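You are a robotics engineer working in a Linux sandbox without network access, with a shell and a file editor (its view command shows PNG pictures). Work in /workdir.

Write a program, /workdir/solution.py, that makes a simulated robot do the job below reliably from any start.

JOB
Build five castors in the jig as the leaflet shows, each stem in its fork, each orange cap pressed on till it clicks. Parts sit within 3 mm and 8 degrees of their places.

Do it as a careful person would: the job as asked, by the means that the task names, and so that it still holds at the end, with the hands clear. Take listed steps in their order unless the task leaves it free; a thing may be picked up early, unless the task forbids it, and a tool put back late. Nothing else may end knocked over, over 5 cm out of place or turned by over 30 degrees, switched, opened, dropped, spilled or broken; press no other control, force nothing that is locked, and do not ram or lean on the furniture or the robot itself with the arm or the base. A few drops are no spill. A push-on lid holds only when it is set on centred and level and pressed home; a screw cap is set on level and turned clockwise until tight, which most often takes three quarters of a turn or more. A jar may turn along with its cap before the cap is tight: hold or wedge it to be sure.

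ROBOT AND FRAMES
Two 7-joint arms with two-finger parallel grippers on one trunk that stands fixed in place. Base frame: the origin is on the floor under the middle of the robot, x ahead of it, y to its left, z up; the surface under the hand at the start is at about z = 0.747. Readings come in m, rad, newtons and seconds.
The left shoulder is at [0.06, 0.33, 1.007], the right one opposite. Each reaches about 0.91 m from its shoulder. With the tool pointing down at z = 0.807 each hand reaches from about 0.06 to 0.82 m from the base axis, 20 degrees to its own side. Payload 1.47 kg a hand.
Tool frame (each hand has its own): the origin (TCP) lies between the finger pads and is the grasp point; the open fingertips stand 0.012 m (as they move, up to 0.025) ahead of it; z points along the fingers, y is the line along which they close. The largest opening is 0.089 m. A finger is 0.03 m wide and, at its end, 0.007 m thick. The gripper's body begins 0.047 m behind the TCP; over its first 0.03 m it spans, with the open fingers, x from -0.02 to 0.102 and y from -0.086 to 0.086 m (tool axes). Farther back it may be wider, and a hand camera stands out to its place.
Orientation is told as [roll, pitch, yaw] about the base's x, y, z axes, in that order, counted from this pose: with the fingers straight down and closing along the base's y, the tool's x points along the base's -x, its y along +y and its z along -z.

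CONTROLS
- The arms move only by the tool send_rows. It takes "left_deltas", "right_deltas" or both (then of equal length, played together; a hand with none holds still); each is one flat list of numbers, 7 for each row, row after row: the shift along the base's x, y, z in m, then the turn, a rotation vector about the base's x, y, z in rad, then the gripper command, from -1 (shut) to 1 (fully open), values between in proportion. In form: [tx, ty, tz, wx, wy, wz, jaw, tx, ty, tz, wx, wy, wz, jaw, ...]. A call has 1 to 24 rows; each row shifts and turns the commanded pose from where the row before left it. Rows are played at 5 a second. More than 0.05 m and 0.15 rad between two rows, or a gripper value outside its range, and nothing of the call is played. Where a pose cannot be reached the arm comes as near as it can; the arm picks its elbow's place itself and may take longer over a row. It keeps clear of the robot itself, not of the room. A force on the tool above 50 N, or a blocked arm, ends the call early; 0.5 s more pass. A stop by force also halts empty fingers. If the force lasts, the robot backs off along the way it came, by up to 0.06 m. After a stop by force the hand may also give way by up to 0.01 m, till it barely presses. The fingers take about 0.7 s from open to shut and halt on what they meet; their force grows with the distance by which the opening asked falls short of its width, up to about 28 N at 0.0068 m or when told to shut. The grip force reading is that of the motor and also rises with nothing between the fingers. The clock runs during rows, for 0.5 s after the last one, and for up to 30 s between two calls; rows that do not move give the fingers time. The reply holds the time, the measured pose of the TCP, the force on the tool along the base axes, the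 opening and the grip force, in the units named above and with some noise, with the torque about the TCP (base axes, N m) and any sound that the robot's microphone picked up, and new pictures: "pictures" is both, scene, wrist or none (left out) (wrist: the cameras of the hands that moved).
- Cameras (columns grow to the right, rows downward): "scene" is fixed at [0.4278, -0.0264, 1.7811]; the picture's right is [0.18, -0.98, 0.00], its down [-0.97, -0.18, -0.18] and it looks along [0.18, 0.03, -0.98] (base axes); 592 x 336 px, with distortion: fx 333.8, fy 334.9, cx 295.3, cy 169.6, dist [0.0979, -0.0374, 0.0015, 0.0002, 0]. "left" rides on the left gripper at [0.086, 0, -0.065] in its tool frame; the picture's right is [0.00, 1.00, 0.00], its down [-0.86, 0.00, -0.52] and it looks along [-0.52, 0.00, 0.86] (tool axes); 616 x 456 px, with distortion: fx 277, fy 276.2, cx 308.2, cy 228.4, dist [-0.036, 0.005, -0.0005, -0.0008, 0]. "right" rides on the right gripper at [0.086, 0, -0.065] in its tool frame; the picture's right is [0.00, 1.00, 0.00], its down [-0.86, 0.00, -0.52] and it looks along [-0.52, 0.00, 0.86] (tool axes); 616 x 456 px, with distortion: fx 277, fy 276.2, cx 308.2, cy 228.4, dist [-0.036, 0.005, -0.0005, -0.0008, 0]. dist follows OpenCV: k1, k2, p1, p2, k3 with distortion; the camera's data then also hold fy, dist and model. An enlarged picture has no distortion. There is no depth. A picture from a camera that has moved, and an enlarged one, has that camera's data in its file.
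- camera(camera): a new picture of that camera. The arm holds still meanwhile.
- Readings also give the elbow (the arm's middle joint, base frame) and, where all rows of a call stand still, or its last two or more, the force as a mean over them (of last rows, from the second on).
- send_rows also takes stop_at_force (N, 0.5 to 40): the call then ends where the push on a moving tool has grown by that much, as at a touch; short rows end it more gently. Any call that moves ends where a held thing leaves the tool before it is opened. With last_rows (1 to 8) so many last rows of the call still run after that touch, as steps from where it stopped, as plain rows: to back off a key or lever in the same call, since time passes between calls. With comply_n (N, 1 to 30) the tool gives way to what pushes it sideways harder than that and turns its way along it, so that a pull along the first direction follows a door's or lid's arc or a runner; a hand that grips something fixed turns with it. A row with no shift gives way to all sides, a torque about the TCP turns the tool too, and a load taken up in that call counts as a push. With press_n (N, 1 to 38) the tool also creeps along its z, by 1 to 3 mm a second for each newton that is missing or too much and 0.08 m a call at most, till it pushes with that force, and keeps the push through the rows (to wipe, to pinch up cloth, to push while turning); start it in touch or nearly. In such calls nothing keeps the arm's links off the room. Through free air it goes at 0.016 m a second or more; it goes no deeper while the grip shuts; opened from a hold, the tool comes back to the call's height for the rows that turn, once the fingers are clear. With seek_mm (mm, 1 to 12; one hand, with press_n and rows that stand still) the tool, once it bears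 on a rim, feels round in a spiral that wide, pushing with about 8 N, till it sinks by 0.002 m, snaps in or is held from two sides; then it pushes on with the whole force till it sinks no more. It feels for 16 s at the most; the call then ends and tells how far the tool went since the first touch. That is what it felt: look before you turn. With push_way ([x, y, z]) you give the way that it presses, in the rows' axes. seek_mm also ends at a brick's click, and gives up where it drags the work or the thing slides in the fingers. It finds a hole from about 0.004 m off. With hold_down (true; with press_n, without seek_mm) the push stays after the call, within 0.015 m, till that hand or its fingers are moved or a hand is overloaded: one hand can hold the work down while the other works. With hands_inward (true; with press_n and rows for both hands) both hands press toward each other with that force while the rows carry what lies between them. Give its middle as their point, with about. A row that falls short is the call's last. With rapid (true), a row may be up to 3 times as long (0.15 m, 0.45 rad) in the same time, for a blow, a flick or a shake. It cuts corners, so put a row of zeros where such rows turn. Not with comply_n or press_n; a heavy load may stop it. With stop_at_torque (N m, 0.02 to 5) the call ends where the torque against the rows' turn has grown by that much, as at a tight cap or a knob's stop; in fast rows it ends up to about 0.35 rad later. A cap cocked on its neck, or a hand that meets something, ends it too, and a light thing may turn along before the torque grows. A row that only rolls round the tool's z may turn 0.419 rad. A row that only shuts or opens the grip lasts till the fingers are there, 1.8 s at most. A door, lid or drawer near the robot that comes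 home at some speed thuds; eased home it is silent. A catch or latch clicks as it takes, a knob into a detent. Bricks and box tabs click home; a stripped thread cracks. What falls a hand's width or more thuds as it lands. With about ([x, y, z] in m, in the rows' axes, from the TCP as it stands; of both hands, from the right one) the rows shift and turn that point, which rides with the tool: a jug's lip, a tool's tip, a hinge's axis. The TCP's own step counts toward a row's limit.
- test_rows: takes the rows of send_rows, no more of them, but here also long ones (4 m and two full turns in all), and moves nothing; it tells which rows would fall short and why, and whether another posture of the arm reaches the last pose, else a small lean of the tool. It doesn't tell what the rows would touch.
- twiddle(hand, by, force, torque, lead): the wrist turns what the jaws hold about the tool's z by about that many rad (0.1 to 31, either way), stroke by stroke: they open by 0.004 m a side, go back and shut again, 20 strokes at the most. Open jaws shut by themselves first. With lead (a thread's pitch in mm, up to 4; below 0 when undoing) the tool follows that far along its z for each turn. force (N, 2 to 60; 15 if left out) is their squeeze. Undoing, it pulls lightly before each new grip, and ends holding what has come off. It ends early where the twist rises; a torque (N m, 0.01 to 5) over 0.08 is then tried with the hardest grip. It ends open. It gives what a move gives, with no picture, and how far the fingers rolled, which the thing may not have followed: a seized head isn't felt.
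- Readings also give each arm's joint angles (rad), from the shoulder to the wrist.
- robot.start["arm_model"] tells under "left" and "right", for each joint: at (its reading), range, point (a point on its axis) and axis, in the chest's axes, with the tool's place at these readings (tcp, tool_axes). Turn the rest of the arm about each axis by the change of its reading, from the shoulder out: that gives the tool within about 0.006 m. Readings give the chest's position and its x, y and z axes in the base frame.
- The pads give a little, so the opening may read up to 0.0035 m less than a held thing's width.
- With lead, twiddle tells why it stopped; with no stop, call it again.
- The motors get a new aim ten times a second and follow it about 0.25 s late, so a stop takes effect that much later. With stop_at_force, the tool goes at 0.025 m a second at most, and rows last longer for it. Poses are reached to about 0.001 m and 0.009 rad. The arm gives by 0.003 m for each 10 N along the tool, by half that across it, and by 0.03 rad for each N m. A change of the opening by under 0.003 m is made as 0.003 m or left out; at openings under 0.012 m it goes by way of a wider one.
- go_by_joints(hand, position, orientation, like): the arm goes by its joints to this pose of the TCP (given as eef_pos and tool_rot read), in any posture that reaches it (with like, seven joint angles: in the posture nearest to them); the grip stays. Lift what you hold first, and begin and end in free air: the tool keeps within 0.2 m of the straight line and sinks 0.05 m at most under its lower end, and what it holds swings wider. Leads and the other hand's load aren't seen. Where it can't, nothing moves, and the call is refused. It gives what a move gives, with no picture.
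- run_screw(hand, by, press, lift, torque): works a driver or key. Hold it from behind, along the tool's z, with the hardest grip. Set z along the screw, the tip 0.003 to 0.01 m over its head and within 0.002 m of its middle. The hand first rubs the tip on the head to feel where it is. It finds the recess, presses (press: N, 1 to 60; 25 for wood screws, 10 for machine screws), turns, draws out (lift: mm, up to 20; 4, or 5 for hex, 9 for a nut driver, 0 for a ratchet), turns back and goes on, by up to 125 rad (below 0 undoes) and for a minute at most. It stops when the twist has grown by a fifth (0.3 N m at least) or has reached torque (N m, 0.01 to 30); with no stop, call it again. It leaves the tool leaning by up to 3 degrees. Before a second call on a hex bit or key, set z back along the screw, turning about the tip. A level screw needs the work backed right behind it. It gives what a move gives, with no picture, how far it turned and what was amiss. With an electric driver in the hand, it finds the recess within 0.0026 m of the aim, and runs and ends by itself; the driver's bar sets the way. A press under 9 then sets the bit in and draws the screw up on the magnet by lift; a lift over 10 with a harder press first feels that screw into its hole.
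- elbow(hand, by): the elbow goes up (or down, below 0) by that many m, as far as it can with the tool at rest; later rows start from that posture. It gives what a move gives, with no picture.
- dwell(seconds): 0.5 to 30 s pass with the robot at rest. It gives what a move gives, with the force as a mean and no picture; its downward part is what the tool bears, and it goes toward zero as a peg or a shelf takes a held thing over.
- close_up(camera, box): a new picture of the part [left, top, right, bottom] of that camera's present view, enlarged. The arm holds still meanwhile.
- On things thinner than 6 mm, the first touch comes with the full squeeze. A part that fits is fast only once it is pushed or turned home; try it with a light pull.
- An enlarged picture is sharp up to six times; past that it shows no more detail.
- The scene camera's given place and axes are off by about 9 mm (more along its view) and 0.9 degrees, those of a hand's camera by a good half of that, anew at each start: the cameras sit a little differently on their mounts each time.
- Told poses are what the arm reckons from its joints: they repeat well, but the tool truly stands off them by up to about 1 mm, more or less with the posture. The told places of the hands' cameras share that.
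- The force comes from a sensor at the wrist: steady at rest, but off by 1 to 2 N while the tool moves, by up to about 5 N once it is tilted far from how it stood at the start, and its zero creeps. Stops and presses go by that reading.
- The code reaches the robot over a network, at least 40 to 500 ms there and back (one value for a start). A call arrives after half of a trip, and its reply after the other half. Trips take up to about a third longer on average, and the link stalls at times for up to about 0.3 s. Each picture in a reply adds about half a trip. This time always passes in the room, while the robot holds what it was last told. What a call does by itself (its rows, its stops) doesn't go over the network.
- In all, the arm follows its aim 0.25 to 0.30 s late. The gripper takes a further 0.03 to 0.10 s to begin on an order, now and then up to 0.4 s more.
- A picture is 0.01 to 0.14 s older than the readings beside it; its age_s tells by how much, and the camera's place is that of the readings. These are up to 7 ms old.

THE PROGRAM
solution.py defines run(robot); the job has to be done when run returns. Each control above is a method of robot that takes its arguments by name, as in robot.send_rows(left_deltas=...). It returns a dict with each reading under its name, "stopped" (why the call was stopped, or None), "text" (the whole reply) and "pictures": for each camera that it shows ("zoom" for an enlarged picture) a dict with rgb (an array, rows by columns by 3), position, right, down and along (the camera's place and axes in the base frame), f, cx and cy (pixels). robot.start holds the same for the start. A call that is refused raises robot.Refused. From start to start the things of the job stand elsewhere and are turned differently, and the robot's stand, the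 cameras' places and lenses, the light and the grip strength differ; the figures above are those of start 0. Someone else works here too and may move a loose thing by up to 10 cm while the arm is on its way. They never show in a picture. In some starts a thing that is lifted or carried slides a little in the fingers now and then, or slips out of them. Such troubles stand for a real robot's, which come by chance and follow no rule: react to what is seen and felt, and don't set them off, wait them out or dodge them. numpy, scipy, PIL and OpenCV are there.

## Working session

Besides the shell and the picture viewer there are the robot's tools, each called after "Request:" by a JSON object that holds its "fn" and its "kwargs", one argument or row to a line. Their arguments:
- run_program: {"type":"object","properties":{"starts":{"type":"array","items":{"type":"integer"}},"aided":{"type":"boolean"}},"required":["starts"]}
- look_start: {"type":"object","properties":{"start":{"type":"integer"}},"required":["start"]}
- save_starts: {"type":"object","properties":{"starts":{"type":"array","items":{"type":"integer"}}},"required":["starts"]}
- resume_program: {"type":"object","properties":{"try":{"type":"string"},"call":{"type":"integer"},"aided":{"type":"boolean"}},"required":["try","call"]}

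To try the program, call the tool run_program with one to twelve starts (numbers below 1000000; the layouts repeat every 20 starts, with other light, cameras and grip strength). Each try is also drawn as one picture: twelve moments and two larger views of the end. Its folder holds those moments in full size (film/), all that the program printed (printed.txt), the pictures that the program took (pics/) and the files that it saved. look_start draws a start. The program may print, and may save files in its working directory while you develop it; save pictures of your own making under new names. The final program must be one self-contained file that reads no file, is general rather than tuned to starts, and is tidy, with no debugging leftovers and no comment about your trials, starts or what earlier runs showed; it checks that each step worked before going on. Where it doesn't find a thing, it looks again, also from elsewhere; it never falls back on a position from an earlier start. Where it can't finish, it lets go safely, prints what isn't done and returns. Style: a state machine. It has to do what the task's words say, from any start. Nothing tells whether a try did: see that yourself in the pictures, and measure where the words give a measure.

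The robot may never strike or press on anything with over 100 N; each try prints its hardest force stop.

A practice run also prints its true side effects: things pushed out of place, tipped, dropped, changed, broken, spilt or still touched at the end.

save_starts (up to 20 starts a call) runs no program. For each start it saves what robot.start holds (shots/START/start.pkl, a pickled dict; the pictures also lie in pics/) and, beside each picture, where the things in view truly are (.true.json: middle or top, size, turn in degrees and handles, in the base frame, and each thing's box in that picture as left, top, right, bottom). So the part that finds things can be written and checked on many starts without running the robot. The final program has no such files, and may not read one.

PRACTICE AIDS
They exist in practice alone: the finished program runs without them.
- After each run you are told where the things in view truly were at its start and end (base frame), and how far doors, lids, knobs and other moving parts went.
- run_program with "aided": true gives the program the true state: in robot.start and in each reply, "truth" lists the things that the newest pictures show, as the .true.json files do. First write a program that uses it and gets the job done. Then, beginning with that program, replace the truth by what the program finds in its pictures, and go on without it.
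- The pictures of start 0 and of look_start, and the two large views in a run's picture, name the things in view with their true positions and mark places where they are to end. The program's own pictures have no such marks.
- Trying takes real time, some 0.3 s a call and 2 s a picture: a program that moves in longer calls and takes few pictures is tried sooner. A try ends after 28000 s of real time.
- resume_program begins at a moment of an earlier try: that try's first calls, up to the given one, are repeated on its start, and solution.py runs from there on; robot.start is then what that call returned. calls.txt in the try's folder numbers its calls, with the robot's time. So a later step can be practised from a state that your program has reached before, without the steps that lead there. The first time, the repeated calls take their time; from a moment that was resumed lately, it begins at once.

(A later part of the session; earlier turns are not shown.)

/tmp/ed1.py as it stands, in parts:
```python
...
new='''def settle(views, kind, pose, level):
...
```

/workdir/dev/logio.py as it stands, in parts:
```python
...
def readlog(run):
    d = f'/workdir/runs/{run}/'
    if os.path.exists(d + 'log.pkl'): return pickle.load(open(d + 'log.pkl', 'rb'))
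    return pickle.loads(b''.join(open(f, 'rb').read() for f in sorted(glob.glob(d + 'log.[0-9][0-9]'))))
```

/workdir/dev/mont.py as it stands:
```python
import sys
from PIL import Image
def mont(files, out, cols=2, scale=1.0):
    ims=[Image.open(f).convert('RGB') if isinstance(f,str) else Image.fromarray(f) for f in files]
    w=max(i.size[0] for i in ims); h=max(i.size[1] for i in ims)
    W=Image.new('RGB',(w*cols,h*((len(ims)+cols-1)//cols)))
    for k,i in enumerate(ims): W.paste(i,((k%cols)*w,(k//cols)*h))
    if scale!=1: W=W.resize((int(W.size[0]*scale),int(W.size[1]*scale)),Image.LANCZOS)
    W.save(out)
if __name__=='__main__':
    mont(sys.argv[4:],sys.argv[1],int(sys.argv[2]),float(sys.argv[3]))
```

View /tmp/a101.png

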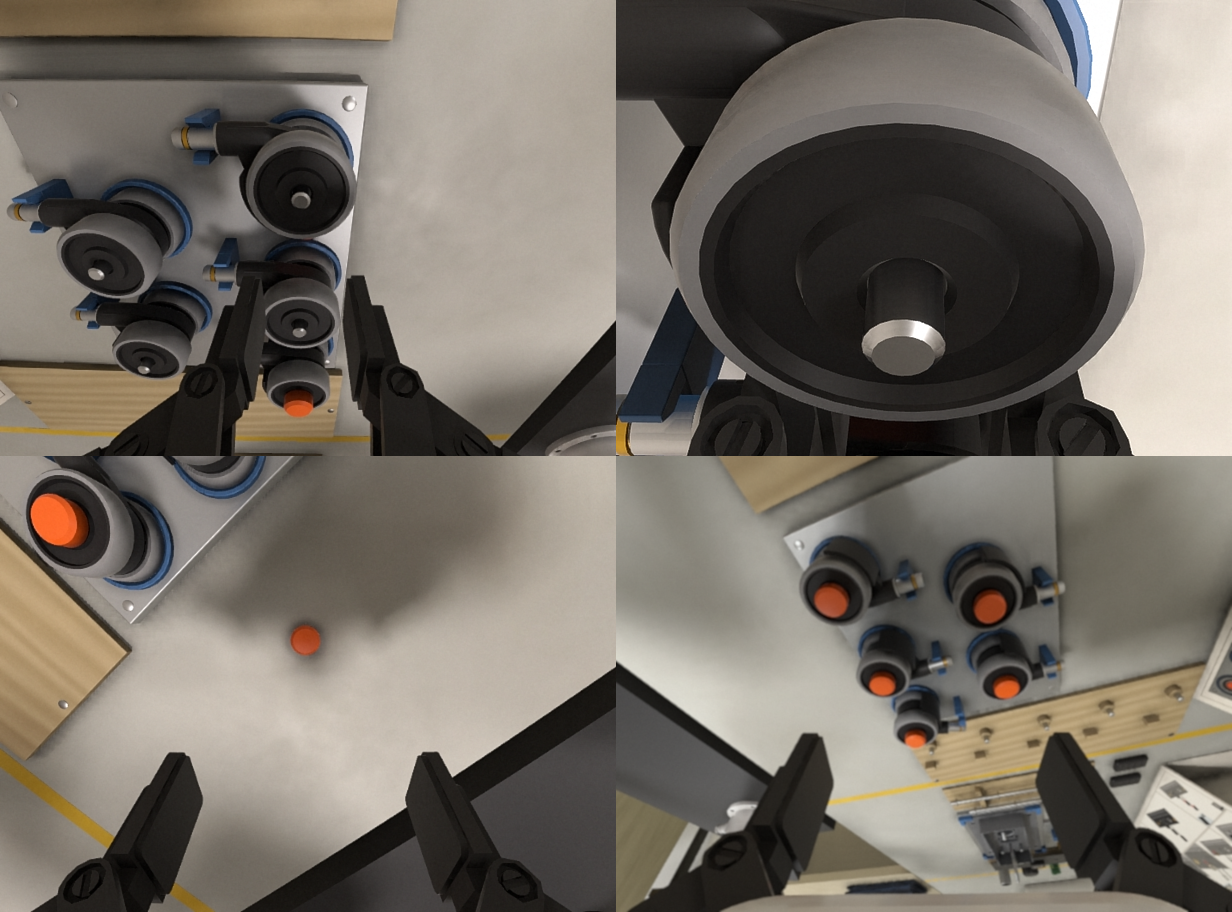

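```bash
cd /workdir/dev; cat t64.py t65.py logio.py; python3 t65.py 036_start101 700 780 right | grep -v camera | cut -c1-150
```

```text
from util import *
prev=None
for n,(a,kw,r) in enumerate(readlog(sys.argv[1])):
    T=[t for t in r.get('truth') or [] if t['name']=='axle wheel' and distance(t['centre'],[float(sys.argv[2]),float(sys.argv[3]),0])<0.04]
    if T:
        c=np.r_[np.array(T[0]['centre'])*1e3,T[0]['tilt']]
        if prev is None or np.abs(c-prev).max()>1.5: print(n,a,c); prev=c
from util import *
L=readlog(sys.argv[1]); h=sys.argv[4]
for n in range(int(sys.argv[2]),int(sys.argv[3])):
    a,kw,r=L[n]
    if a!='send_rows': print(n,a); continue
    d=np.array(kw[h+'_deltas']).reshape(-1,7) if h+'_deltas' in kw else np.zeros((0,7))
    T=[(np.round(np.array(t['centre'])*1e3).astype(int).tolist(),t['tilt']) for t in r.get('truth') or [] if t['name']=='axle wheel' and distance(t['centre'],r[h+'_eef_pos'])<0.04]
    print(n,len(d),{k:v for k,v in kw.items() if 'deltas' not in k and k not in('pictures','push_way')},np.array(r[h+'_eef_pos'])*1e3,r[h+'_tool_rot'],'F',r[h+'_force'],'gap',r[h+'_finger_gap'],r.get('heard'),(r['stopped'] or '')[:18],T)
import pickle, glob, os, functools
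@functools.lru_cache(4)
def readlog(run):
    d = f'/workdir/runs/{run}/'
    if os.path.exists(d + 'log.pkl'): return pickle.load(open(d + 'log.pkl', 'rb'))
    return pickle.loads(b''.join(open(f, 'rb').read() for f in sorted(glob.glob(d + 'log.[0-9][0-9]'))))
701 24 {} [498.5 -55.5 857.9] [0.14, -0.194, 2.552] F [0.1, 0.0, 0.7] gap 0.0293 None  [([505, -19, 781], 0)]
702 14 {} [484.7 -52.2 849.8] [0.004, -0.002, 1.056] F [0.6, 0.4, 0.4] gap 0.0293 None  [([505, -19, 781], 0)]
704 5 {} [529.6 -75.9 850.5] [0.004, -0.002, 1.056] F [0.3, 0.9, 0.4] gap 0.0293 None  [([505, -105, 781], 0)]
706 16 {'stop_at_force': 5} [529.5 -76.  826.3] [-0.007, 0.005, 1.056] F [0.0, 0.2, 1.2] gap 0.0296 None stopped in row 8 ( [([505, -105, 781], 0)]
707 1 {} [529.6 -76.3 850.4] [-0.009, -0.002, 1.056] F [0.7, 0.1, 0.1] gap 0.0889 None  [([505, -105, 781], 0)]
708 13 {} [510.6 -35.8 867.1] [-0.002, 0.253, 2.098] F [-0.2, 0.0, 0.4] gap 0.0889 None  [([505, -19, 781], 0)]
710 13 {} [523.  -83.1 874.9] [0.007, -0.197, 0.902] F [0.3, -0.1, -0.6] gap 0.0889 None  [([505, -105, 781], 0)]
712 24 {} [542.1 -67.2 874.7] [-0.005, -0.204, -2.805] F [0.1, 0.3, 0.3] gap 0.0889 None  []
713 4 {} [543.7 -65.3 874.7] [-0.005, -0.204, -2.585] F [-0.5, 0.1, 0.6] gap 0.0889 None  []
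715 18 {} [522.6 -63.8 874.8] [0.0, -0.195, -0.78] F [0.0, 0.4, 0.1] gap 0.0889 None  []
717 24 {} [ 679.2 -177.1  863.1] [-0.044, -0.175, 2.649] F [0.3, 0.1, 0.2] gap 0.0357 None  []
718 19 {} [ 794.8 -259.4  854.5] [0.005, -0.279, 0.527] F [0.0, 0.2, -0.5] gap 0.0357 None  []
720 5 {} [ 819.7 -304.4  853.7] [-0.002, -0.286, 0.522] F [0.1, 0.2, -0.6] gap 0.0357 None  []
722 17 {'stop_at_force': 5} [ 821.  -303.6  778.1] [-0.002, -0.274, 0.522] F [0.3, -0.1, -0.8] gap 0.0357 None  []
723 1 {} [ 820.9 -303.7  777.8] [-0.002, -0.274, 0.522] F [0.1, -0.2, -0.8] gap 0.0315 None  []
724 1 {} [ 820.9 -303.7  777.8] [-0.002, -0.274, 0.522] F [0.3, 0.2, -0.7] gap 0.0277 None  []
725 1 {} [ 820.9 -303.7  777.8] [-0.002, -0.274, 0.522] F [0.2, -0.2, -0.8] gap 0.0236 None  []
726 1 {} [ 820.9 -303.8  777.9] [-0.002, -0.274, 0.522] F [0.2, -0.1, -0.9] gap 0.022 None  []
727 1 {} [ 820.9 -303.8  777.9] [-0.002, -0.274, 0.522] F [0.4, -0.1, -0.8] gap 0.022 None  []
728 close_up
729 3 {} [ 821.2 -303.3  798.1] [-0.002, -0.274, 0.522] F [0.3, 0.1, -1.0] gap 0.022 None  []
730 2 {} [ 820.5 -303.7  853.7] [-0.002, -0.272, 0.522] F [0.2, -0.2, -1.4] gap 0.022 None  []
731 15 {} [506.5 -17.8 854.9] [-0.002, -0.278, 1.176] F [0.3, 0.1, -0.4] gap 0.022 None  [([505, -19, 781], 0)]
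732 close_up
734 5 {'stop_at_force': 5} [506.6 -17.7 843.5] [-0.002, -0.277, 1.174] F [0.2, 0.1, -0.5] gap 0.022 None  [([505, -19, 781], 0)]
735 8 {'stop_at_force': 5} [506.5 -18.2 833.5] [-0.002, -0.277, 1.174] F [0.3, 0.1, -0.4] gap 0.022 None stopped in row 7 ( [([506, -20, 781], 0)]
736 1 {} [506.5 -18.1 833.4] [-0.002, -0.277, 1.174] F [0.4, 0.2, -0.4] gap 0.0365 None  [([506, -20, 781], 0)]
737 1 {} [506.1 -17.8 853.4] [-0.002, -0.277, 1.174] F [0.2, 0.1, -0.3] gap 0.0365 None  [([506, -20, 781], 0)]
738 4 {} [506.3 -17.8 854.3] [-0.002, -0.277, 1.174] F [0.2, -0.3, -0.6] gap 0.0365 None  [([506, -20, 781], 0)]
740 6 {} [505.8 -20.7 850.1] [0.004, 0.005, 1.176] F [0.4, 0.3, -0.1] gap 0.0365 None  [([506, -20, 781], 0)]
741 1 {} [505.8 -20.8 850.1] [0.004, 0.003, 1.176] F [0.5, 0.0, -0.2] gap 0.0 None  [([506, -20, 781], 0)]
742 2 {'stop_at_force': 5} [505.2 -19.6 842.9] [0.004, 0.005, 1.176] F [0.4, 0.3, -0.4] gap 0.0 None  [([506, -20, 781], 0)]
743 24 {'stop_at_force': 20} [506.2 -19.3 837.7] [0.001, 0.0, 1.173] F [-0.6, 0.0, 1.8] gap 0.0 snap stopped in row 12  [([506, -20, 781], 0)]
744 1 {} [504.9 -19.7 850.1] [0.001, 0.0, 1.173] F [0.1, 0.3, -0.2] gap 0.0289 None  [([506, -20, 781], 0)]
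745 5 {} [487.6 -47.9 852.8] [-0.005, -0.159, 1.067] F [0.0, 0.1, 0.0] gap 0.0289 None  [([506, -20, 781], 0)]
747 5 {} [532.2 -72.9 852.3] [0.004, -0.164, 1.068] F [0.2, 0.3, 0.0] gap 0.0289 None  []
749 16 {'stop_at_force': 5} [531.6 -72.  781.5] [0.002, -0.156, 1.068] F [0.3, 0.1, -0.4] gap 0.0289 None  []
750 1 {} [530.5 -71.4 781.2] [0.003, -0.156, 1.068] F [-2.1, 1.8, -0.2] gap 0.0251 None  []
751 1 {} [530.2 -69.6 781.5] [0.002, -0.153, 1.078] F [-3.3, 2.9, 0.8] gap 0.0232 None  []
752 1 {} [530.3 -69.4 781.7] [0.002, -0.152, 1.079] F [-2.2, 3.9, 0.0] gap 0.0232 None  []
753 close_up
754 3 {} [531.1 -72.2 801.2] [0.0, -0.153, 1.068] F [0.1, -0.4, -0.1] gap 0.0217 None  []
755 2 {} [531.3 -71.6 854.4] [0.0, -0.155, 1.068] F [-0.3, 0.2, 0.1] gap 0.0217 None  []
756 24 {} [465.1 -60.4 893.8] [-0.073, -0.206, -2.213] F [-0.7, 0.2, 0.3] gap 0.0217 None  []
757 19 {} [415.7 -52.  922. ] [0.002, -0.002, -0.017] F [0.0, -0.2, -0.7] gap 0.0217 None  []
758 0 {} [415.7 -51.8 921.9] [0.002, -0.002, -0.017] F [-0.1, -0.3, -0.5] gap 0.0217 None  []
759 go_by_joints
760 go_by_joints
762 0 {} [418.9 -24.2 918.1] [-0.22, 1.494, -1.792] F [0.3, -0.4, -0.1] gap 0.0217 None  []
764 0 {} [419.  -24.2 918.1] [-0.22, 1.494, -1.792] F [-0.2, -0.3, -0.3] gap 0.0217 None  []
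765 0 {'stop_at_force': 3} [419.  -24.2 918.1] [-0.22, 1.494, -1.792] F [0.1, -0.6, -0.3] gap 0.0217 None  []
766 0 {} [419.  -24.2 918.1] [-0.22, 1.494, -1.792] F [-0.2, -0.7, -0.2] gap 0.0217 None  []
767 0 {} [419.  -24.2 918.1] [-0.22, 1.494, -1.791] F [0.1, -0.6, -0.4] gap 0.0217 None  []
768 0 {} [419.  -24.2 918.1] [-0.22, 1.494, -1.792] F [0.0, -0.5, -0.2] gap 0.0217 None  []
769 0 {} [418.9 -24.5 918.1] [-0.243, 1.494, -1.814] F [0.1, -1.4, 0.1] gap 0.0217 None  []
770 0 {} [420.3 -26.5 919. ] [-0.21, 1.499, -1.786] F [0.1, -6.3, 0.9] gap 0.0213 None  []
771 0 {} [419.  -23.8 918.3] [-0.208, 1.496, -1.775] F [0.2, -1.0, -0.7] gap 0.0209 None  []
772 0 {} [419.  -23.8 918.2] [-0.208, 1.496, -1.777] F [0.2, -0.4, -0.4] gap 0.0209 None  []
773 go_by_joints
774 go_by_joints
775 24 {} [393.6  -9.1 883.3] [-0.073, 0.044, -2.738] F [0.3, -0.2, -0.2] gap 0.0209 None  []
776 19 {} [376.3  21.7 854.1] [0.005, -0.152, 1.438] F [-0.1, 0.1, 0.1] gap 0.0209 None  []
777 20 {'stop_at_force': 3} [376.9  21.4 772.8] [0.005, -0.152, 1.438] F [0.1, 0.4, 0.3] gap 0.0209 None stopped in row 19  []
778 1 {} [376.7  21.7 774.6] [0.005, -0.152, 1.438] F [-0.1, 0.0, -0.3] gap 0.0209 None  []
779 1 {} [376.7  21.7 774.6] [0.005, -0.152, 1.438] F [-0.2, 0.1, -0.4] gap 0.0388 None  []
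```

```bash
cd /workdir/dev; cat > t66.py <<'E'
from util import *
prev={}
for n,(a,kw,r) in enumerate(readlog(sys.argv[1])):
    for t in r.get('truth') or []:
        if 'body' in t['name'] and abs(t['centre'][1]+0.02)<0.15 and t['centre'][2]<0.785:
            key=(round(t['centre'][0]/0.1-0.2),round((t['centre'][1]+0.02)/0.0425))
            c=np.r_[np.array(t['centre'])*1e3,t.get('tilt',0),t.get('turn',t.get('yaw',0))]
            if key not in prev or np.abs(c-prev[key]).max()>2.5: print(n,a,key,c); prev[key]=c
print(t.keys())
E
python3 t66.py 036_start101; cd ..; python3 -c "
from PIL import Image
d='runs/036_start101/pics/'
ims=[Image.open(d+n).convert('RGB').resize((616,456)) for n in ('665_right.png','689_left.png','754_right.png','966_left.png')]
m=Image.new('RGB',(1232,912))
for i,im in enumerate(ims): m.paste(im,((i%2)*616,(i//2)*456))
m.save('/tmp/a101b.png')"
```

```text
228 send_rows (5, 2) [526.  67. 777.   0. -89.]
250 send_rows (6, 1) [630.  24. 777.   0. -90.]
272 send_rows (5, 0) [525. -18. 777.   0. -90.]
294 send_rows (6, -1) [631. -60. 777.   0. -90.]
316 send_rows (5, -2) [ 525. -103.  777.    0.  -89.]
751 send_rows (5, -2) [ 527. -103.  778.    3.  -93.]
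754 send_rows (5, -2) [ 524. -112.  777.    1. -112.]
dict_keys(['name', 'centre', 'size', 'yaw', 'tilt', 'foot_top_z'])
```

View /tmp/a101b.png

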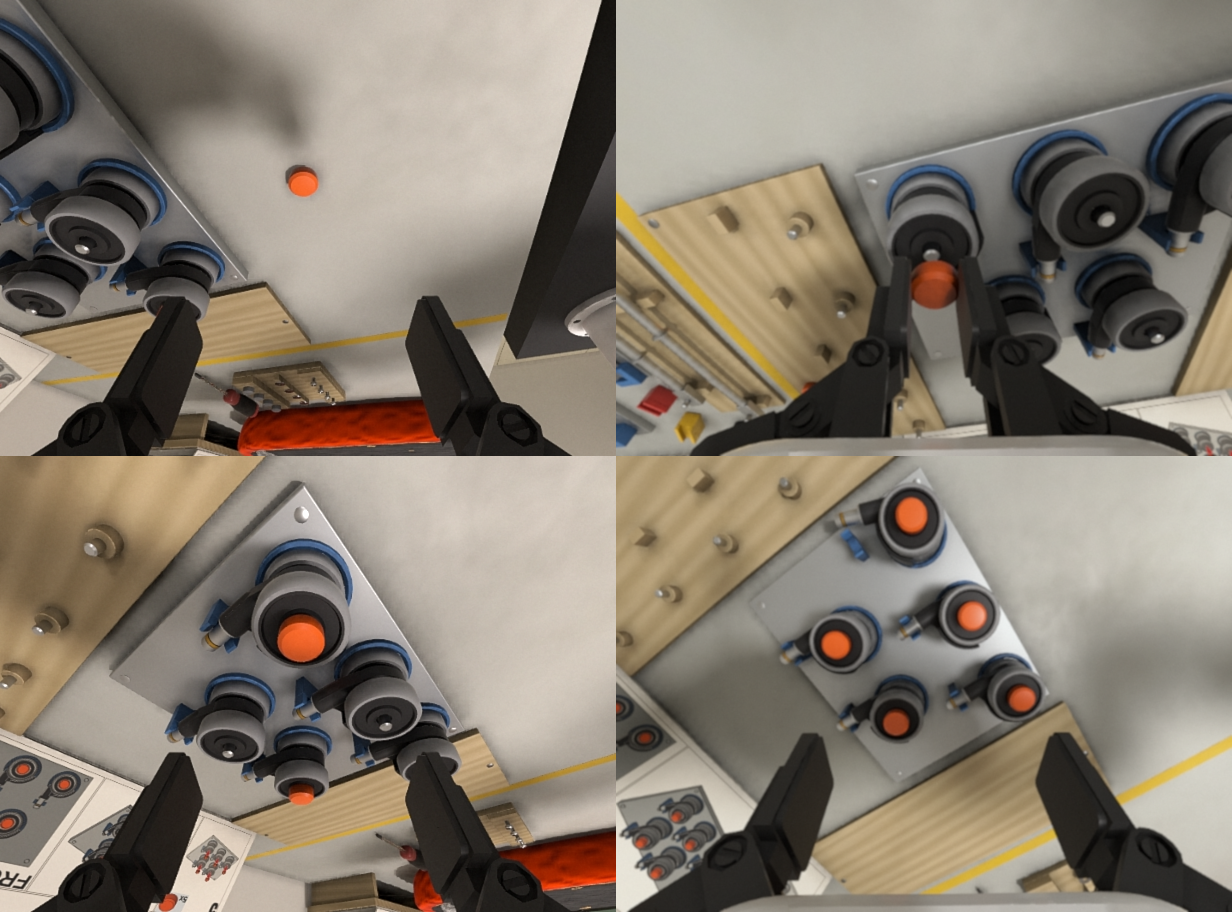

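```bash
cd /workdir/dev; cat jobat.py t63.py util.py e13.py e10.py; nproc
```

```text
import sys; sys.path.insert(0,'/workdir/dev')
from logio import readlog
from util import *
def jobat(run, n):
    L=readlog(run)
    class R: start=L[0][2]; Refused=Exception
    s=Job(R); ev=events(run)
    for e in ev:
        if e['jig']:
            a=[a for a in s.arms if a.hand==e['hand']][0]; a.mount=e['mount']; a.jig=Pose(*e['jig'])
    e=[e for e in ev if e['n']<=n][-1]
    s.arm=[a for a in s.arms if a.hand==e['hand']][0]; s.jig=s.arm.jig; s.built=e['built']
    for a in s.arms: a.jig=a.jig or s.jig; a.read(e['r'])
    s.loose=[Part(KN[k],Pose(p,R)) for k,p,R in e.get('loose',[])]; s.pegs=[Pose(*p) for p in e.get('pegs',[])]
    return s
from jobat import *
s=jobat(sys.argv[1],int(sys.argv[2])); print(s.built)
for p in s.loose:
  if s.on_jig(p.pose.p) or len(sys.argv)>3:
    t=time.time(); print(p.kind.name,s.jig.inverse()(p.pose.p),p.pose.tilt)
    print([(arm.hand,g and (round(g.slant,2),round(g.risk,2))) for arm,seat,g in s.ways_to_take(p)][-4:], time.time()-t)
    for a in s.arms[:1]:
        t=time.time(); P=best_drag(a,p,s.obstacles(p)); print(a.hand,P and (a.jig.inverse()(P[0].p),P[-1].p-P[0].p,slope(P[0]),angles_of(P[0])),time.time()-t)
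import sys; sys.path.insert(0,'/workdir/dev')
from logio import readlog
import sys, pickle, glob, time
sys.path.insert(0,'/workdir/dev')
from mont import mont
for _f in sorted(glob.glob('/workdir/dev/p[0-9]_*.py')): exec(compile(open(_f).read(), _f, 'exec'))
np.set_printoptions(precision=4, suppress=True, linewidth=200)
def load(run):
    out = []
    for h, r in readlog(run):
        for c, p in (r.get('pictures') or {}).items():
            if r['t'] > 0: out.append((h, c, p, r))
    return out
def mkview(d, mount):
    h,c,p,r=d
    v=View(p, Pose(np.array(r[h+'_eef_pos']), Rotation.from_euler('xyz', r[h+'_tool_rot']).as_matrix()@TOOL_DOWN), r[h+'_finger_gap'], mount); v.rgb=np.asarray(p['rgb']); v.r=r
    return v
def overlay(v, items, half=90, k=2, at=None, screens=()):
    c=v.project(items[0][1].p if at is None else at)
    M=np.array([[k,0,k*(half-c[0])],[0,k,k*(half-c[1])]],float)
    im=cv2.warpAffine((255*(v.rgb/255.)**0.7).astype(np.uint8),M,(int(2*half*k),int(2*half*k)),flags=cv2.INTER_CUBIC)
    for shape,pose in items:
        e=Edges(v,shape,pose,screens).snap(pose,2)
        for u,g in zip(v.project(pose(e.points)),e.found&(abs(e.offset)<1.2)):
            q=M@np.r_[u,1]; cv2.circle(im,(int(round(q[0])),int(round(q[1]))),1,(0,255,0) if g else (255,0,0),-1)
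    return im
def load2(run):
    """list of dicts: n, hand, pic, tool, gap, truth, t"""
    out=[]; last=None; truth=None
    for n,(name,kw,r) in enumerate(readlog(run)):
        if 'left_eef_pos' in r: last=r
        truth=r.get('truth') or truth
        if n==0: continue
        for c,p in (r.get('pictures') or {}).items():
            h=kw.get('camera',c)
            if h=='scene': continue
            out.append(dict(n=n,hand=h,zoom=c=='zoom',pic=p,r=last,truth=truth))
    return out
def mk(d,mount=np.zeros(6)):
    p=dict(d['pic']); p['rgb']=cv2.imdecode(p['rgb'],1); r=d['r']; h=d['hand']
    v=View(p,Pose(np.array(r[h+'_eef_pos']),axes_of(r[h+'_tool_rot'])),r[h+'_finger_gap'],mount); v.rgb=p['rgb']; return v
def events(run):
    """yield (state, next, note, d) with d the newest picture"""
    L=readlog(run); D={d['n']:d for d in load2(run)}; cur=None; out=[]; last=None; truth=None
    for n,(name,kw,r) in enumerate(L):
        cur=D.get(n,cur); truth=r.get('truth') or truth
        if 'left_eef_pos' in r: last=r
        for s,nx,note in r.get('notes',[]): out.append(dict(state=s,next=nx,n=n,d=cur,r=last,truth=truth,**note))
    return out
TN={'axle wheel':'axle wheel','body':'castor body','plain wheel':'plain wheel','cap':'axle cap'}
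KN={k.name:k for k in LEAFLET}
def truepose(truth,kind,near):
    ts=[t for t in truth if t['name']==TN[kind]]
    if not ts: return None,None
    def P(t):
        Q=Pose.level(t['centre'],np.radians(t['yaw']+90))
        Q.p=Q({'axle wheel':[0,0,-0.0205],'body':[-0.0205,-0.0015,0]}.get(kind,[0,0,0])); return Q
    t=min(ts,key=lambda t:np.linalg.norm(P(t).p-near))
    return (P(t),t) if np.linalg.norm(P(t).p-near)<0.03 else (None,None)
Kind.__repr__=lambda s:s.name
if NOTIGHT: tight_grips = lambda part: []
def run(robot):
    s = restore(robot); spots = list(SPOTS); done = set(); carry, drag = s.carry, s.drag
    def dropping():
        k, arm = sum(s.built), s.arm
        if k not in done and spots and arm.holds(s.hold):
            done.add(k); p = arm.jig(np.r_[spots.pop(0), 0] * MM)
            for z in np.arange(0.002, 0.12, 0.004):
                c, tool = min(((effort(arm, t, s.hold.opening, s.obstacles(s.part)), t) for lean in (0, .3, -.3) for y in ALL_YAWS[::2] for t in [Pose(p + UP * z, turn(UP * y) @ turn([0, lean, 0])) @ s.held.inverse()]), key=lambda q: q[0])
                if c < math.inf: break
            s.travel(tool); arm.move(tool, step=0.005, stop_at_force=3); arm.set_fingers(s.hold.opening); arm.move(s.above(arm.tool)); arm.set_fingers(0)
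            print('DROP', s.part.kind.name, '#%d' % (len(PROXY.log) - 1), np.round(p * 1e3).astype(int), z)
        return carry()
    def dragging():
        print('DRAG #%d' % (len(PROXY.log) - 1), np.round(s.part.pose.p * 1e3, 1), 't%.2f' % s.part.pose.tilt, np.round((s.path[-1].p - s.path[0].p) * 1e3, 1), 'lean %.2f' % slope(s.path[0]))
        out = drag(); print('   end off', np.round((s.arm.tool.p - s.path[-1].p) * 1e3, 1), s.arm.stopped, PROXY.log[-1][2][s.arm.hand + '_force']); return out
    s.carry, s.drag = dropping, dragging
    until(s, State.CHOOSE, lambda st: (not spots and sum(s.built) not in done) or s.setbacks > 24)
    s.finish(); print('END', s.built, s.setbacks)
def run(robot):
    s = Job(robot); rnd = seeded(robot)
    drops = set(rnd.choice(20, DROPS, replace=False).tolist()); print('drops at', drops)
    carry = s.carry
    def dropping():
        k = sum(s.built)
        if k in drops and s.arm.holds(s.hold):
            drops.discard(k); sabotage(s, s.jig(RINGS[s.seat]), rnd, 0.15)
        return carry()
    s.carry = dropping
    s.run(); print('END t%d' % PROXY.log[-1][2].get('t', 0), s.built, s.setbacks)
2
```

```bash
cd /workdir/dev; cat p2_vision.py p3_find.py
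```

```text
# ---------------------------------------------------------------------------
# Seeing
# ---------------------------------------------------------------------------

class View:
    """One picture; that of a hand camera comes with the pose of the tool that carried it."""

    def __init__(self, picture, tool=None, gap=0.0, mount=np.zeros(6)):
        self.tool, self.gap = tool, gap
        axes = np.array([picture['right'], picture['down'], picture['along']], float).T
        self.told = Pose(np.array(picture['position'], float), Rotation.from_matrix(axes).as_matrix())
        self.focal = np.array([picture['f'], picture.get('fy', picture['f'])])
        self.centre = np.array([picture['cx'], picture['cy']])
        self.dist = np.array(picture.get('dist', np.zeros(5)), float)
        self.remount(mount)
        rgb = cv2.GaussianBlur(np.asarray(picture['rgb'], np.float32), (0, 0), 0.6) + 6
        r, g, b = cv2.split(rgb)
        self.channels = np.stack([(r + g + b) / 3, (b - r) / (b + r), 2 * (r - g) / (r + g + 200)])

    def remount(self, mount):
        self.camera = self.told @ Pose(mount[:3], turn(mount[3:]))

    def project(self, points):
        q = (points - self.camera.p) @ self.camera.R
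        x, y = np.moveaxis(q[..., :2] / np.maximum(q[..., 2:], 0.005), -1, 0)
        k1, k2, p1, p2, k3 = self.dist
        rr = np.minimum(x * x + y * y, 4)
        gain = 1 + rr * (k1 + rr * (k2 + rr * k3))
        u = x * gain + 2 * p1 * x * y + p2 * (rr + 2 * x * x)
        v = y * gain + 2 * p2 * x * y + p1 * (rr + 2 * y * y)
        return np.stack([u, v], -1) * self.focal + self.centre

    def values(self, channel, pixels):
        index = np.broadcast_to(channel, pixels.shape[:-1])
        return ndimage.map_coordinates(self.channels, [index, pixels[..., 1], pixels[..., 0]],
                                       order=1, mode='nearest')

    def shows(self, points, margin=6):
        """Which points lie in the picture and are not behind the gripper."""
        pixels = self.project(points)
        size = np.array(self.channels.shape[:0:-1])
        clear = ((pixels > margin) & (pixels < size - margin)).all(-1)
        if self.tool is None:
            return clear
        to_tool = self.tool.inverse()
        eye = to_tool(self.camera.p)
        way = to_tool(points) - eye + 1e-9
        for low, high in gripper_boxes(self.gap)[2:]:
            ta, tb = (low - eye) / way, (high - eye) / way
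            enter, leave = np.minimum(ta, tb).max(-1), np.maximum(ta, tb).min(-1)
            clear &= (enter > leave) | (enter > 1.15) | (leave < 0)
        return clear

    def plan(self, channel, low, high, z, step, screens=()):
        """The picture laid out on the level plane at z, and where it shows that plane."""
        x, y = np.meshgrid(np.arange(low[0], high[0], step), np.arange(low[1], high[1], step), indexing='ij')
        points = np.stack([x, y, np.full_like(x, z)], -1)
        pixels, shown = self.project(points), self.shows(points)
        for polygon in silhouettes(self, screens):
            shown &= ~inside(polygon, pixels, 3.0)
        return self.values(channel, pixels), shown


def hull_of(pixels):
    return cv2.convexHull(pixels.astype(np.float32), returnPoints=False)[:, 0]


def sides_of(polygon):
    """Length and outward normal of each side of a convex polygon."""
    side = np.roll(polygon, -1, 0) - polygon
    length = np.linalg.norm(side, axis=1) + 1e-9
    normal = np.stack([side[:, 1], -side[:, 0]], 1) / length[:, None]
    return length, normal * np.sign(np.sum((polygon - polygon.mean(0)) * normal))


def inside(polygon, pixels, margin):
    normal = sides_of(polygon)[1]
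    return (pixels @ normal.T - (polygon * normal).sum(1) < margin).all(-1)


def silhouettes(view, things):
    """The polygons that things, given as (shape, pose), cover in the picture."""
    pixels = [view.project(pose(o.points)) for shape, pose in things for o in shape if o.face is None]
    return [p[hull_of(p)] for p in pixels]


class Edges:
    """Points along the edges that a shape should show in a view."""

    def __init__(self, view, shape, pose, screens=(), spacing=3.0):
        self.view = view
        eye = pose.inverse()(view.camera.p)
        drawn = [o for o in shape if o.face is None or o.face @ (eye - o.points[0]) > 0.02]
        pixels = [view.project(pose(o.points)) for o in drawn]
        hulls = [hull_of(p) for p in pixels]
        solids = {k: pixels[k][hulls[k]] for k, o in enumerate(drawn) if o.face is None}
        covered = silhouettes(view, screens)
        columns, self.screened = [], 0
        for k, outline in enumerate(drawn):
            corners = outline.points[hulls[k]]
            length, normal = sides_of(pixels[k][hulls[k]])
            run = np.r_[0, np.cumsum(length)]
            at = np.linspace(0, run[-1], int(np.clip(run[-1] / spacing, 12, 150)), endpoint=False)
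            side = np.searchsorted(run, at, 'right') - 1
            share = ((at - run[side]) / length[side])[:, None]
            points = corners[side] * (1 - share) + np.roll(corners, -1, 0)[side] * share
            spots = view.project(pose(points))
            keep = view.shows(pose(points))
            for j, polygon in solids.items():
                if j != k and (drawn[j] is AXLE or (outline.face is None and outline is not AXLE)):
                    keep &= ~inside(polygon, spots, 1.0)
            for j, other in enumerate(drawn):
                if j != k and outline.hole and other.hole:
                    keep &= inside(pixels[j][hulls[j]], spots, 0.0)
            due = keep.sum()
            for polygon in covered:
                keep &= ~inside(polygon, spots, 3.0)
            count = keep.sum()
            self.screened += due - count
            columns.append((points[keep], normal[side][keep], np.full(count, outline.channel),
                            np.full(count, outline.sign), np.full(count, k)))
        self.points, self.normals, self.channel, self.sign, self.outline = map(np.concatenate, zip(*columns))

    def contrast(self, pixels, reach):
        """The step across each edge, in the sense expected, and its strength, 1 being a clear edge.
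        A change of tint adds to the strength, as it tells a thing from a shadow."""
        extra = (slice(None),) + (None,) * (pixels.ndim - 2)
        offset, channel, sign = self.normals[extra] * reach, self.channel[extra], self.sign[extra]
        inner, outer = self.view.values(channel, pixels - offset), self.view.values(channel, pixels + offset)
        step = np.where(sign == 0, np.abs(inner - outer), sign * (inner - outer))
        tint = np.abs(self.view.values(BLUE, pixels - offset) - self.view.values(BLUE, pixels + offset)) * (step > 0)
        return step, np.where(channel == GREY, step / (0.12 * np.maximum(inner + outer, 1)) + tint / 0.1, step / 0.1)

    def match(self, pose, twists, reach):
        """How well the picture agrees with the shape when it is moved by each twist (0 to 1)."""
        points = np.einsum('kij,nj->nki', turn(twists[:, 3:]), self.points @ pose.R.T) + pose.p + twists[:, :3]
        weight = np.where(self.sign == 0, 0.4, 1.0)
        return weight @ np.tanh(self.contrast(self.view.project(points), reach)[1] / 3) / max(weight.sum(), 8)

    def snap(self, pose, width):
        """Finds the true edge within width pixels of each point."""
        steps = np.arange(-width - 0.5, width + 0.6, 0.5)
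        pixels = self.view.project(pose(self.points))
        step, strength = self.contrast(pixels[:, None] + steps[:, None] * self.normals[:, None], 1.0)
        peak = (step[:, 1:-1] >= step[:, :-2]) & (step[:, 1:-1] >= step[:, 2:])
        merit = peak * np.minimum(strength[:, 1:-1], 2.5) * np.exp(-0.5 * (steps[1:-1] / width) ** 2)
        best, row = np.argmax(merit, 1) + 1, np.arange(len(pixels))
        before, top, after = (step[row, best + k] for k in (-1, 0, 1))
        self.offset = steps[best] + 0.25 * (before - after) / np.minimum(before - 2 * top + after, -1e-9)
        self.offset = np.clip(self.offset, -width - 1, width + 1)
        self.target = pixels + self.offset[:, None] * self.normals
        self.found = merit[row, best - 1] > 0.25
        self.weight = self.found * np.minimum(strength[row, best], 1) * np.where(self.sign == 0, 0.6, 1)
        return self

    def misfit(self, pose):
        return self.weight * ((self.view.project(pose(self.points)) - self.target) * self.normals).sum(1)


@dataclass
class Fit:
    pose: Pose
    support: float


def fit(views, shape, pose, freedom, screens=(), widths=(5, 3, 2, 2)):
    """Moves the shape along the twists in freedom, each as long as the pose may
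    well be off, till its edges lie on those of the pictures."""
    start, freedom = pose, np.array(freedom, float)
    amount = np.zeros(len(freedom))
    for width in widths:
        edges = [Edges(view, shape, pose, screens).snap(pose, width) for view in views]

        def misfit(x):
            trial = start.moved(x @ freedom)
            return np.concatenate([e.misfit(trial) for e in edges] + [0.3 * x])

        amount = least_squares(misfit, amount, loss='cauchy', f_scale=width / 5, max_nfev=12).x
        pose = start.moved(amount @ freedom)
    edges = [Edges(view, shape, pose, screens).snap(pose, widths[-1]) for view in views]
    good = np.concatenate([e.found & (np.abs(e.offset) < 0.6 * widths[-1]) for e in edges])
    weight = np.concatenate([np.where(e.sign == 0, 0.4, 1.0) for e in edges])
    return Fit(pose, float(weight @ good / max(weight.sum() + 0.3 * sum(e.screened for e in edges), 15)))


def scan(view, shape, pose, freedom, counts, screens=(), reach=2.5):
    """The best of a grid of poses that spans each twist of freedom both ways, and its match."""
    axes = np.meshgrid(*(np.linspace(-1, 1, n) for n in counts), indexing='ij')
    twists = np.stack([a.ravel() for a in axes], 1) @ np.array(freedom, float)
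    match = Edges(view, shape, pose, screens, spacing=2 * reach).match(pose, twists, reach)
    return pose.moved(twists[np.argmax(match)]), float(match.max())


def wander(views, shape, pose, freedom, screens=()):
    """Closes in on the best pose by trying ever smaller random twists, and gives its match."""
    random = np.random.default_rng(0)
    for spread, reach in ((1, 5), (1, 4), (0.6, 4), (0.5, 3), (0.3, 3), (0.2, 2)):
        twists = random.normal(0, spread, (300, len(freedom))) @ np.array(freedom)
        twists[0] = 0
        match = np.mean([Edges(view, shape, pose, screens, spacing=7).match(pose, twists, reach) for view in views], 0)
        pose = pose.moved(twists[np.argsort(match)[-4:]].mean(0))
    return pose, float(match.max())


def shift(way, length):
    return np.r_[np.asarray(way) * length, 0, 0, 0]


def spin(axis, angle):
    return np.r_[0, 0, 0, np.asarray(axis) * angle]


def on_plane(length):
    return [shift([1, 0, 0], length), shift([0, 1, 0], length)]


def in_space(length):
    return on_plane(length) + [shift(UP, length)]


# ---------------------------------------------------------------------------
# Finding the jig and the parts
# ---------------------------------------------------------------------------

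SURE = 0.7
AXLE_SEEN = 0.33
SIGHTS = Rotation.from_quat(np.random.default_rng(0).normal(size=(500, 4))).apply(UP)


def find_jig(view, near, span, heights):
    """The pose at which the five blue rings match the picture best, if they do."""
    step, half = 0.003, 42
    low = near - span - half * step
    grid = np.stack(np.meshgrid(*[np.arange(-half, half + 1) * step] * 2, indexing='ij'), -1)
    best, found = 0.3, None
    for z in heights:
        blue, shown = view.plan(BLUE, low, near + span + half * step, z, step)
        blue = np.clip(blue - ndimage.grey_opening(blue, 7), 0, 0.25) * shown
        blue = cv2.GaussianBlur(blue.astype(np.float32), (0, 0), 1)
        for yaw in np.radians(np.arange(0, 360, 4)):
            centres = Pose.level([0, 0, 0], yaw)(RINGS)[:, :2]
            radius = np.linalg.norm(grid[:, :, None] - centres, axis=-1).min(-1)
            template = np.exp(-0.5 * ((radius - 0.028) / 0.004) ** 2).astype(np.float32)
            match = cv2.matchTemplate(blue, template, cv2.TM_CCOEFF_NORMED)
            cell = np.unravel_index(np.argmax(match), match.shape)
            if match[cell] > best:
                best, found = match[cell], Pose.level([*(low[:2] + (np.array(cell) + half) * step), z], yaw)
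    return found


def calibrate(views, jig):
    """The camera's true place on its mount and the jig's pose, from several views of the rings,
    with the share of the rings' edges that they explain."""
    pattern = [Outline(RING_SHAPE[0].points + ring, BLUE, 1) for ring in RINGS]
    seen = []
    for view in views:
        rough = scan(view, pattern, jig, on_plane(0.016) + [shift(UP, 0.012)], (17, 17, 7))[0]
        seen.append([fit([view], RING_SHAPE, rough @ Pose.level(ring), in_space(0.003)).pose for ring in RINGS])

    def unpack(x):
        for view in views:
            view.remount(x[:6])
        pose = jig.moved(np.r_[x[6:9], UP * x[9]])
        return pose, [pose @ Pose.level(ring) for ring in RINGS]

    def misfit(x):
        rings = unpack(x)[1]
        return np.concatenate([e.misfit(rings[k]) + e.weight * e.sign * x[10] for k, e in edges] + [20 * x[:10]])

    x = np.zeros(11)
    for width, scale in ((2, 5.0), (3, 0.6), (2, 0.4), (2, 0.4)):
        edges = [(k, Edges(view, RING_SHAPE, ring, spacing=5).snap(ring, width))
                 for view, rings in zip(views, seen) for k, ring in enumerate(rings)]
        x = least_squares(misfit, x, loss='cauchy', f_scale=scale, x_scale=[MM] * 10 + [0.1]).x
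        pose, rings = unpack(x)
        seen = [rings] * len(views)
    return x[:6], pose, np.concatenate([e.found & (np.abs(e.offset) < 1.2) for _, e in edges]).mean()


def blobs(view, kind, near, span, level, screens=(), least=0.06):
    """Where the picture shows something of a part's colour and size, the plainest first."""
    step = 0.002
    channel, radius, z = (ORANGE, 0.011, level + 0.008) if kind is CAP else (GREY, 0.021, level + 0.018)
    image, shown = view.plan(channel, near - span, near + span, z, step, screens)
    if channel == GREY:
        image = -np.log(image) / 2.5

    def blurred(size):
        return (ndimage.gaussian_filter(image * shown, size * radius / step)
                / (ndimage.gaussian_filter(shown * 1.0, size * radius / step) + 0.02))

    image = image - np.median(image[shown]) if shown.any() else image
    relief = (blurred(0.55) - blurred(1.4)) * shown
    peaks = (relief == ndimage.maximum_filter(relief, int(radius / step) * 2 + 1)) & (relief > least)
    cells = sorted(np.argwhere(peaks), key=lambda cell: -relief[tuple(cell)])
    return [np.r_[near[:2] - span + cell * step, z] for cell in cells]


def has_axle(view, pose):
    """How clearly an axle stands out from a wheel."""
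    heights = np.arange(0.012, 0.047, 0.002)
    across = np.cross(pose.R[:, 2], pose.p - view.camera.p)
    across /= np.linalg.norm(across) + 1e-9
    line = pose(np.outer(heights, UP))
    seen = view.shows(line)
    grey = view.values(GREY, view.project(line[:, None] + np.outer([-6.5, -2.5, 0, 2.5, 6.5], across) * MM))
    step = np.abs(np.log(grey[:, [1, 3]] / grey[:, [0, 4]])).sum(1)
    return float(np.median(step[seen])) if seen.any() else 0.0


def is_reversed(views, pose):
    """Whether a cap lies the other way round, going by the face in which its bore shows."""
    votes = 0
    for view in views:
        sight = view.camera.p - pose.p
        facing = pose.R[:, 2] @ sight / np.linalg.norm(sight)
        if abs(facing) > 0.7:
            middle, rim = (view.values(GREY, view.project(pose(loop(r, 5 * np.sign(facing))))) for r in (1.5, 7))
            votes += facing * (math.log(rim.mean() / middle.mean()) - 0.3)
    return votes > 0


def swivel(kind, pose, angle):
    return [] if kind.round else [spin(pose.R[:, 2], angle)]


def any_way(kind, pose, length, angle):
    return in_space(length) + [spin(pose.R[:, 0], angle), spin(pose.R[:, 1], angle)] + swivel(kind, pose, angle)


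def refit(views, kind, pose, span, screens=()):
    """Finds a part anew that has kept its height and its tilt, and lies within span of the pose."""
    count = 2 * math.ceil(span / 0.0015) + 1
    twist = swivel(kind, pose, 0.15)
    pose = scan(views[-1], kind.shape, pose, on_plane(span) + twist, (count, count) + (5,) * len(twist), screens)[0]
    result = fit(views, kind.shape, pose, on_plane(0.003) + twist, screens)
    return Part(kind, result.pose, result.support)


def identify(view, spot, level):
    """The wheel or body that explains a dark spot best."""
    wheel = refit([view], PLAIN_WHEEL, Pose.level([*spot[:2], level + PLAIN_WHEEL.rest]), 0.016)
    if has_axle(view, wheel.pose) > AXLE_SEEN:
        wheel = refit([view], AXLE_WHEEL, wheel.pose, 0.0015)
    if wheel.support > 0.78:
        return wheel
    trials = [Pose.level([*spot[:2], level + BODY.rest], yaw).stepped(x=-0.012)
              for yaw in np.radians(np.arange(0, 360, 15))]
    matches = sorted((scan(view, BODY_SHAPE, trial, on_plane(0.027), (19, 19), reach=3) for trial in trials),
                     key=lambda match: -match[1])
    return max(wheel, *(refit([view], BODY, pose, 0.004) for pose, _ in matches[:2]), key=lambda part: part.support)


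def find_parts(view, near, span, level):
    """The parts that the picture shows standing on the level, within span of a point."""
    found = [identify(view, spot, level) for spot in blobs(view, BODY, near, span, level)]
    found += [refit([view], CAP, Pose.level([*spot[:2], level + CAP.rest]), 0.005)
              for spot in blobs(view, CAP, near, span, level)]
    return [part for part in found if part.support > SURE and view.shows(part.points).mean() > 0.85]


def settle(views, kind, pose, jig, others):
    """Fits a part that lies about so to several views; it is taken to lie level,
    and in its place on the board or on a floor, where the pictures allow that."""
    # A body shows no edge against other dark parts; a cap is hidden by those that stand higher.
    screens = [other.figure for other in others if kind is BODY or (kind is CAP and other.pose.p[2] > pose.p[2] + 0.01)]

    def fitted(start, freedom):
        return fit(views, kind.shape, start, freedom, screens)

    result = fitted(pose, any_way(kind, pose, 0.004, 0.1))
    if (kind is PLAIN_WHEEL and result.pose.tilt > math.pi / 2) or (kind is CAP and is_reversed(views, result.pose)):
        pose = result.pose.moved(spin(result.pose.R[:, 0], math.pi))
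        result = fitted(pose, any_way(kind, pose, 0.002, 0.1))
    pose = result.pose
    plumb = UP * np.sign(pose.R[2, 2])
    if angle_between(pose.R[:, 2], plumb) < (0.07 if kind is not CAP else 0.75 if plumb[2] > 0 else 0.3):
        pose = Pose(pose.p, Rotation.align_vectors([plumb], [pose.R[:, 2]])[0].as_matrix() @ pose.R)
        result = fitted(pose, in_space(0.003) + swivel(kind, pose, 0.1))
        gap = jig.p[2] + BOARDS + kind.rest - result.pose.p[2]
        if abs(gap) > 0.002 or kind is not BODY or plumb[2] < 0:
            gap = -headroom(jig, Part(kind, result.pose).points, -0.002).min()
        if abs(gap) < 0.0035:
            result = fitted(result.pose.raised(gap), on_plane(0.003) + swivel(kind, pose, 0.1))
    return Part(kind, result.pose, result.support)


def examine(views, part, jig, others):
    """A known part as closer views show it."""
    kind = part.kind
    pose = refit(views[-1:], kind, part.pose, 0.006).pose
    options = [settle(views, kind, pose, jig, others)]
    if options[0].support < 0.8:
        pose = wander(views, kind.shape, pose, any_way(kind, pose, 0.003, 0.15))[0]
        options += [settle(views, kind, start, jig, others) for start in (pose, part.pose)]
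    return max(options, key=lambda option: option.support)


@lru_cache
def bulk_and_rim(kind):
    """For each line of sight, points at which a part shows dark or orange, and points just beside those."""
    random = np.random.default_rng(0)
    shares = random.random((600, 1))
    filled = {o: shares * random.choice(o.points, 600) + (1 - shares) * random.choice(o.points, 600)
              for o in kind.shape if o.sign}
    bulks, rims = [], []
    for sight in SIGHTS:
        bulk = np.vstack([points for o, points in filled.items() if o.face is None or o.face @ sight > 0])
        bulk = bulk[np.unique(np.round(np.cross(bulk, sight) / 0.0015), axis=0, return_index=True)[1]]
        ways = np.cross(random.normal(size=(3000, 3)), sight)
        near = random.choice(bulk, 3000) + 0.006 * ways / np.linalg.norm(ways, axis=1, keepdims=True)
        gaps = KDTree(np.cross(bulk, sight)).query(np.cross(near, sight))[0]
        bulks.append(random.choice(bulk, 40))
        rims.append(np.resize(near[gaps > 0.003], (32, 3)))
    return np.array(bulks), np.array(rims)


def likeness(view, kind, points, others):
    """How far each point looks like the part's bulk (0 to 1); less so where other parts account for that."""
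    pixels = view.project(points)
    if kind is CAP:
        value = view.values(ORANGE, pixels)
        look = (value - np.median(value)) / 0.25
    else:
        value = np.log(view.values(GREY, pixels))
        dark, light = np.percentile(value, [3, 70])
        look = 1.4 * (light - value) / (light - dark)
    most = np.ones(view.channels.shape[1:], np.float32)
    for polygon in silhouettes(view, [other.figure for other in others if (other.kind is CAP) == (kind is CAP)]):
        cv2.fillConvexPoly(most, polygon.astype(np.int32), 0.6)
    most = ndimage.map_coordinates(most, [pixels[..., 1], pixels[..., 0]], order=0, mode='nearest')
    return np.minimum(ndimage.gaussian_filter(np.clip(look, 0, 1), 0.8), most)


def climb(score, places, axes, random):
    """Betters the most promising of many poses by random steps, and gives them with the best first."""
    scores = score(places, axes)
    for keep, spread in ((3000, 1), (2000, 1), (1000, 0.8), (1000, 0.6), (600, 0.4), (600, 0.3)):
        best = np.argsort(-scores)[:keep]
        places, axes, scores = places[best], axes[best], scores[best]
        for _ in range(8):
            twists = random.normal(0, spread, (2, keep, 3))
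            trial = places + 0.004 * twists[0], turn(0.25 * twists[1]) @ axes
            new = score(*trial)
            better = new > scores
            places[better], axes[better], scores[better] = trial[0][better], trial[1][better], new[better]
    return [Pose(places[k], axes[k]) for k in np.argsort(-scores)]


def guesses(views, kind, spot, jig, others, count=50):
    """Poses near the spot in which a part fills the bulk that the views show, clear of the other parts."""
    step, size, random = 0.002, (90, 90, 58), np.random.default_rng(0)
    low = np.r_[spot[:2] - 0.09, jig.p[2] - 0.02]
    grid = low + step * np.stack(np.meshgrid(*map(np.arange, size), indexing='ij'), -1)

    def cells(points):
        return np.ravel_multi_index(np.moveaxis(((points - low) / step + 0.5).astype(int), -1, 0), size, 'clip')

    others = [other for other in others if distance(other.pose.p, spot) < 0.14]
    taken = headroom(jig, grid) < -0.002
    for other in others:
        taken.put(cells(other.pose(other.kind.surface)), True)
    looks = [likeness(view, kind, grid, others) for view in views]
    fills = [np.min(looks, 0)] * len(looks) if kind is BODY else looks  # only a body is dark from every side
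    bulks, rims = bulk_and_rim(kind)
    middle = bulks.mean((0, 1))
    core = 0.9 * (random.choice(kind.surface, 60) - middle) + middle

    def score(places, axes):
        def mean(volume, points):
            return volume.take(cells((points - middle) @ axes.transpose(0, 2, 1) + places[:, None])).mean(1)

        sights = [((view.camera.p - spot) @ axes @ SIGHTS.T).argmax(1) for view in views]
        agreement = [mean(fill, bulks[sight]) - 0.7 * mean(look, rims[sight])
                     for fill, look, sight in zip(fills, looks, sights)]
        return np.mean(agreement, 0) - 2 * mean(taken, core)

    odds = ((np.mean(fills, 0) + 0.01) ** 4 * ~taken * np.exp(-0.5 * (distance(grid, spot) / 0.016) ** 2)).ravel()
    places = random.choice(grid.reshape(-1, 3), 20000, p=odds / odds.sum())
    axes = Rotation.from_quat(random.normal(size=(len(places), 4))).as_matrix()
    marks = np.array([UP, -UP]) * 0.025 if kind.round else core
    poses = []
    for centred in climb(score, places, axes, random):
        pose = centred.stepped(*-middle)
        if len(poses) < count and all(np.abs(pose(marks) - other(marks)).max() > 0.01 for other in poses):
            poses.append(pose)
    return poses


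def locate(views, kind, spot, jig, others):
    """The poses that a part may have which lies near the spot in any way."""
    trials = [wander(views, kind.shape, pose, any_way(kind, pose, 0.003, 0.15))
              for pose in guesses(views, kind, spot, jig, others)]
    parts = [settle(views, kind, pose, jig, others) for pose, _ in sorted(trials, key=lambda trial: -trial[1])[:10]]
    return [part for part in parts if headroom(jig, part.points, -0.004).min() > -0.004
            and (kind is not AXLE_WHEEL or max(has_axle(view, part.pose) for view in views) > AXLE_SEEN)]


def track(view, kind, held, search=False):
    """A held part's pose in the tool's frame, as an enlarged picture shows it."""
    x, y, z = view.tool.R.T
    pose = view.tool @ held
    swing = spin(y, 1) + shift(np.cross(y, pose.p - view.tool([0, 0, 0.018])), 1)
    if search:
        ways = [shift(x, 0.006), shift(z, 0.01)] + ([] if kind.round else [0.25 * swing, spin(pose.R[:, 2], 0.2)])
        pose = scan(view, kind.shape, pose, ways, (7, 13, 7, 5)[:len(ways)], reach=5)[0]
    ways = [shift(y, 0.0003), shift(z, 0.001), 0.005 * swing]
    if kind is not CAP:  # which is too small for its size to tell its distance
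        ways += [shift(x, 0.0005)]
    if not kind.round:
        ways += [spin(pose.R[:, 2], 0.02), spin(x, 0.005)]
    result = fit([view], kind.shape, pose, ways, widths=(8, 5, 3, 3))
    return Part(kind, view.tool.inverse() @ result.pose, result.support)
```

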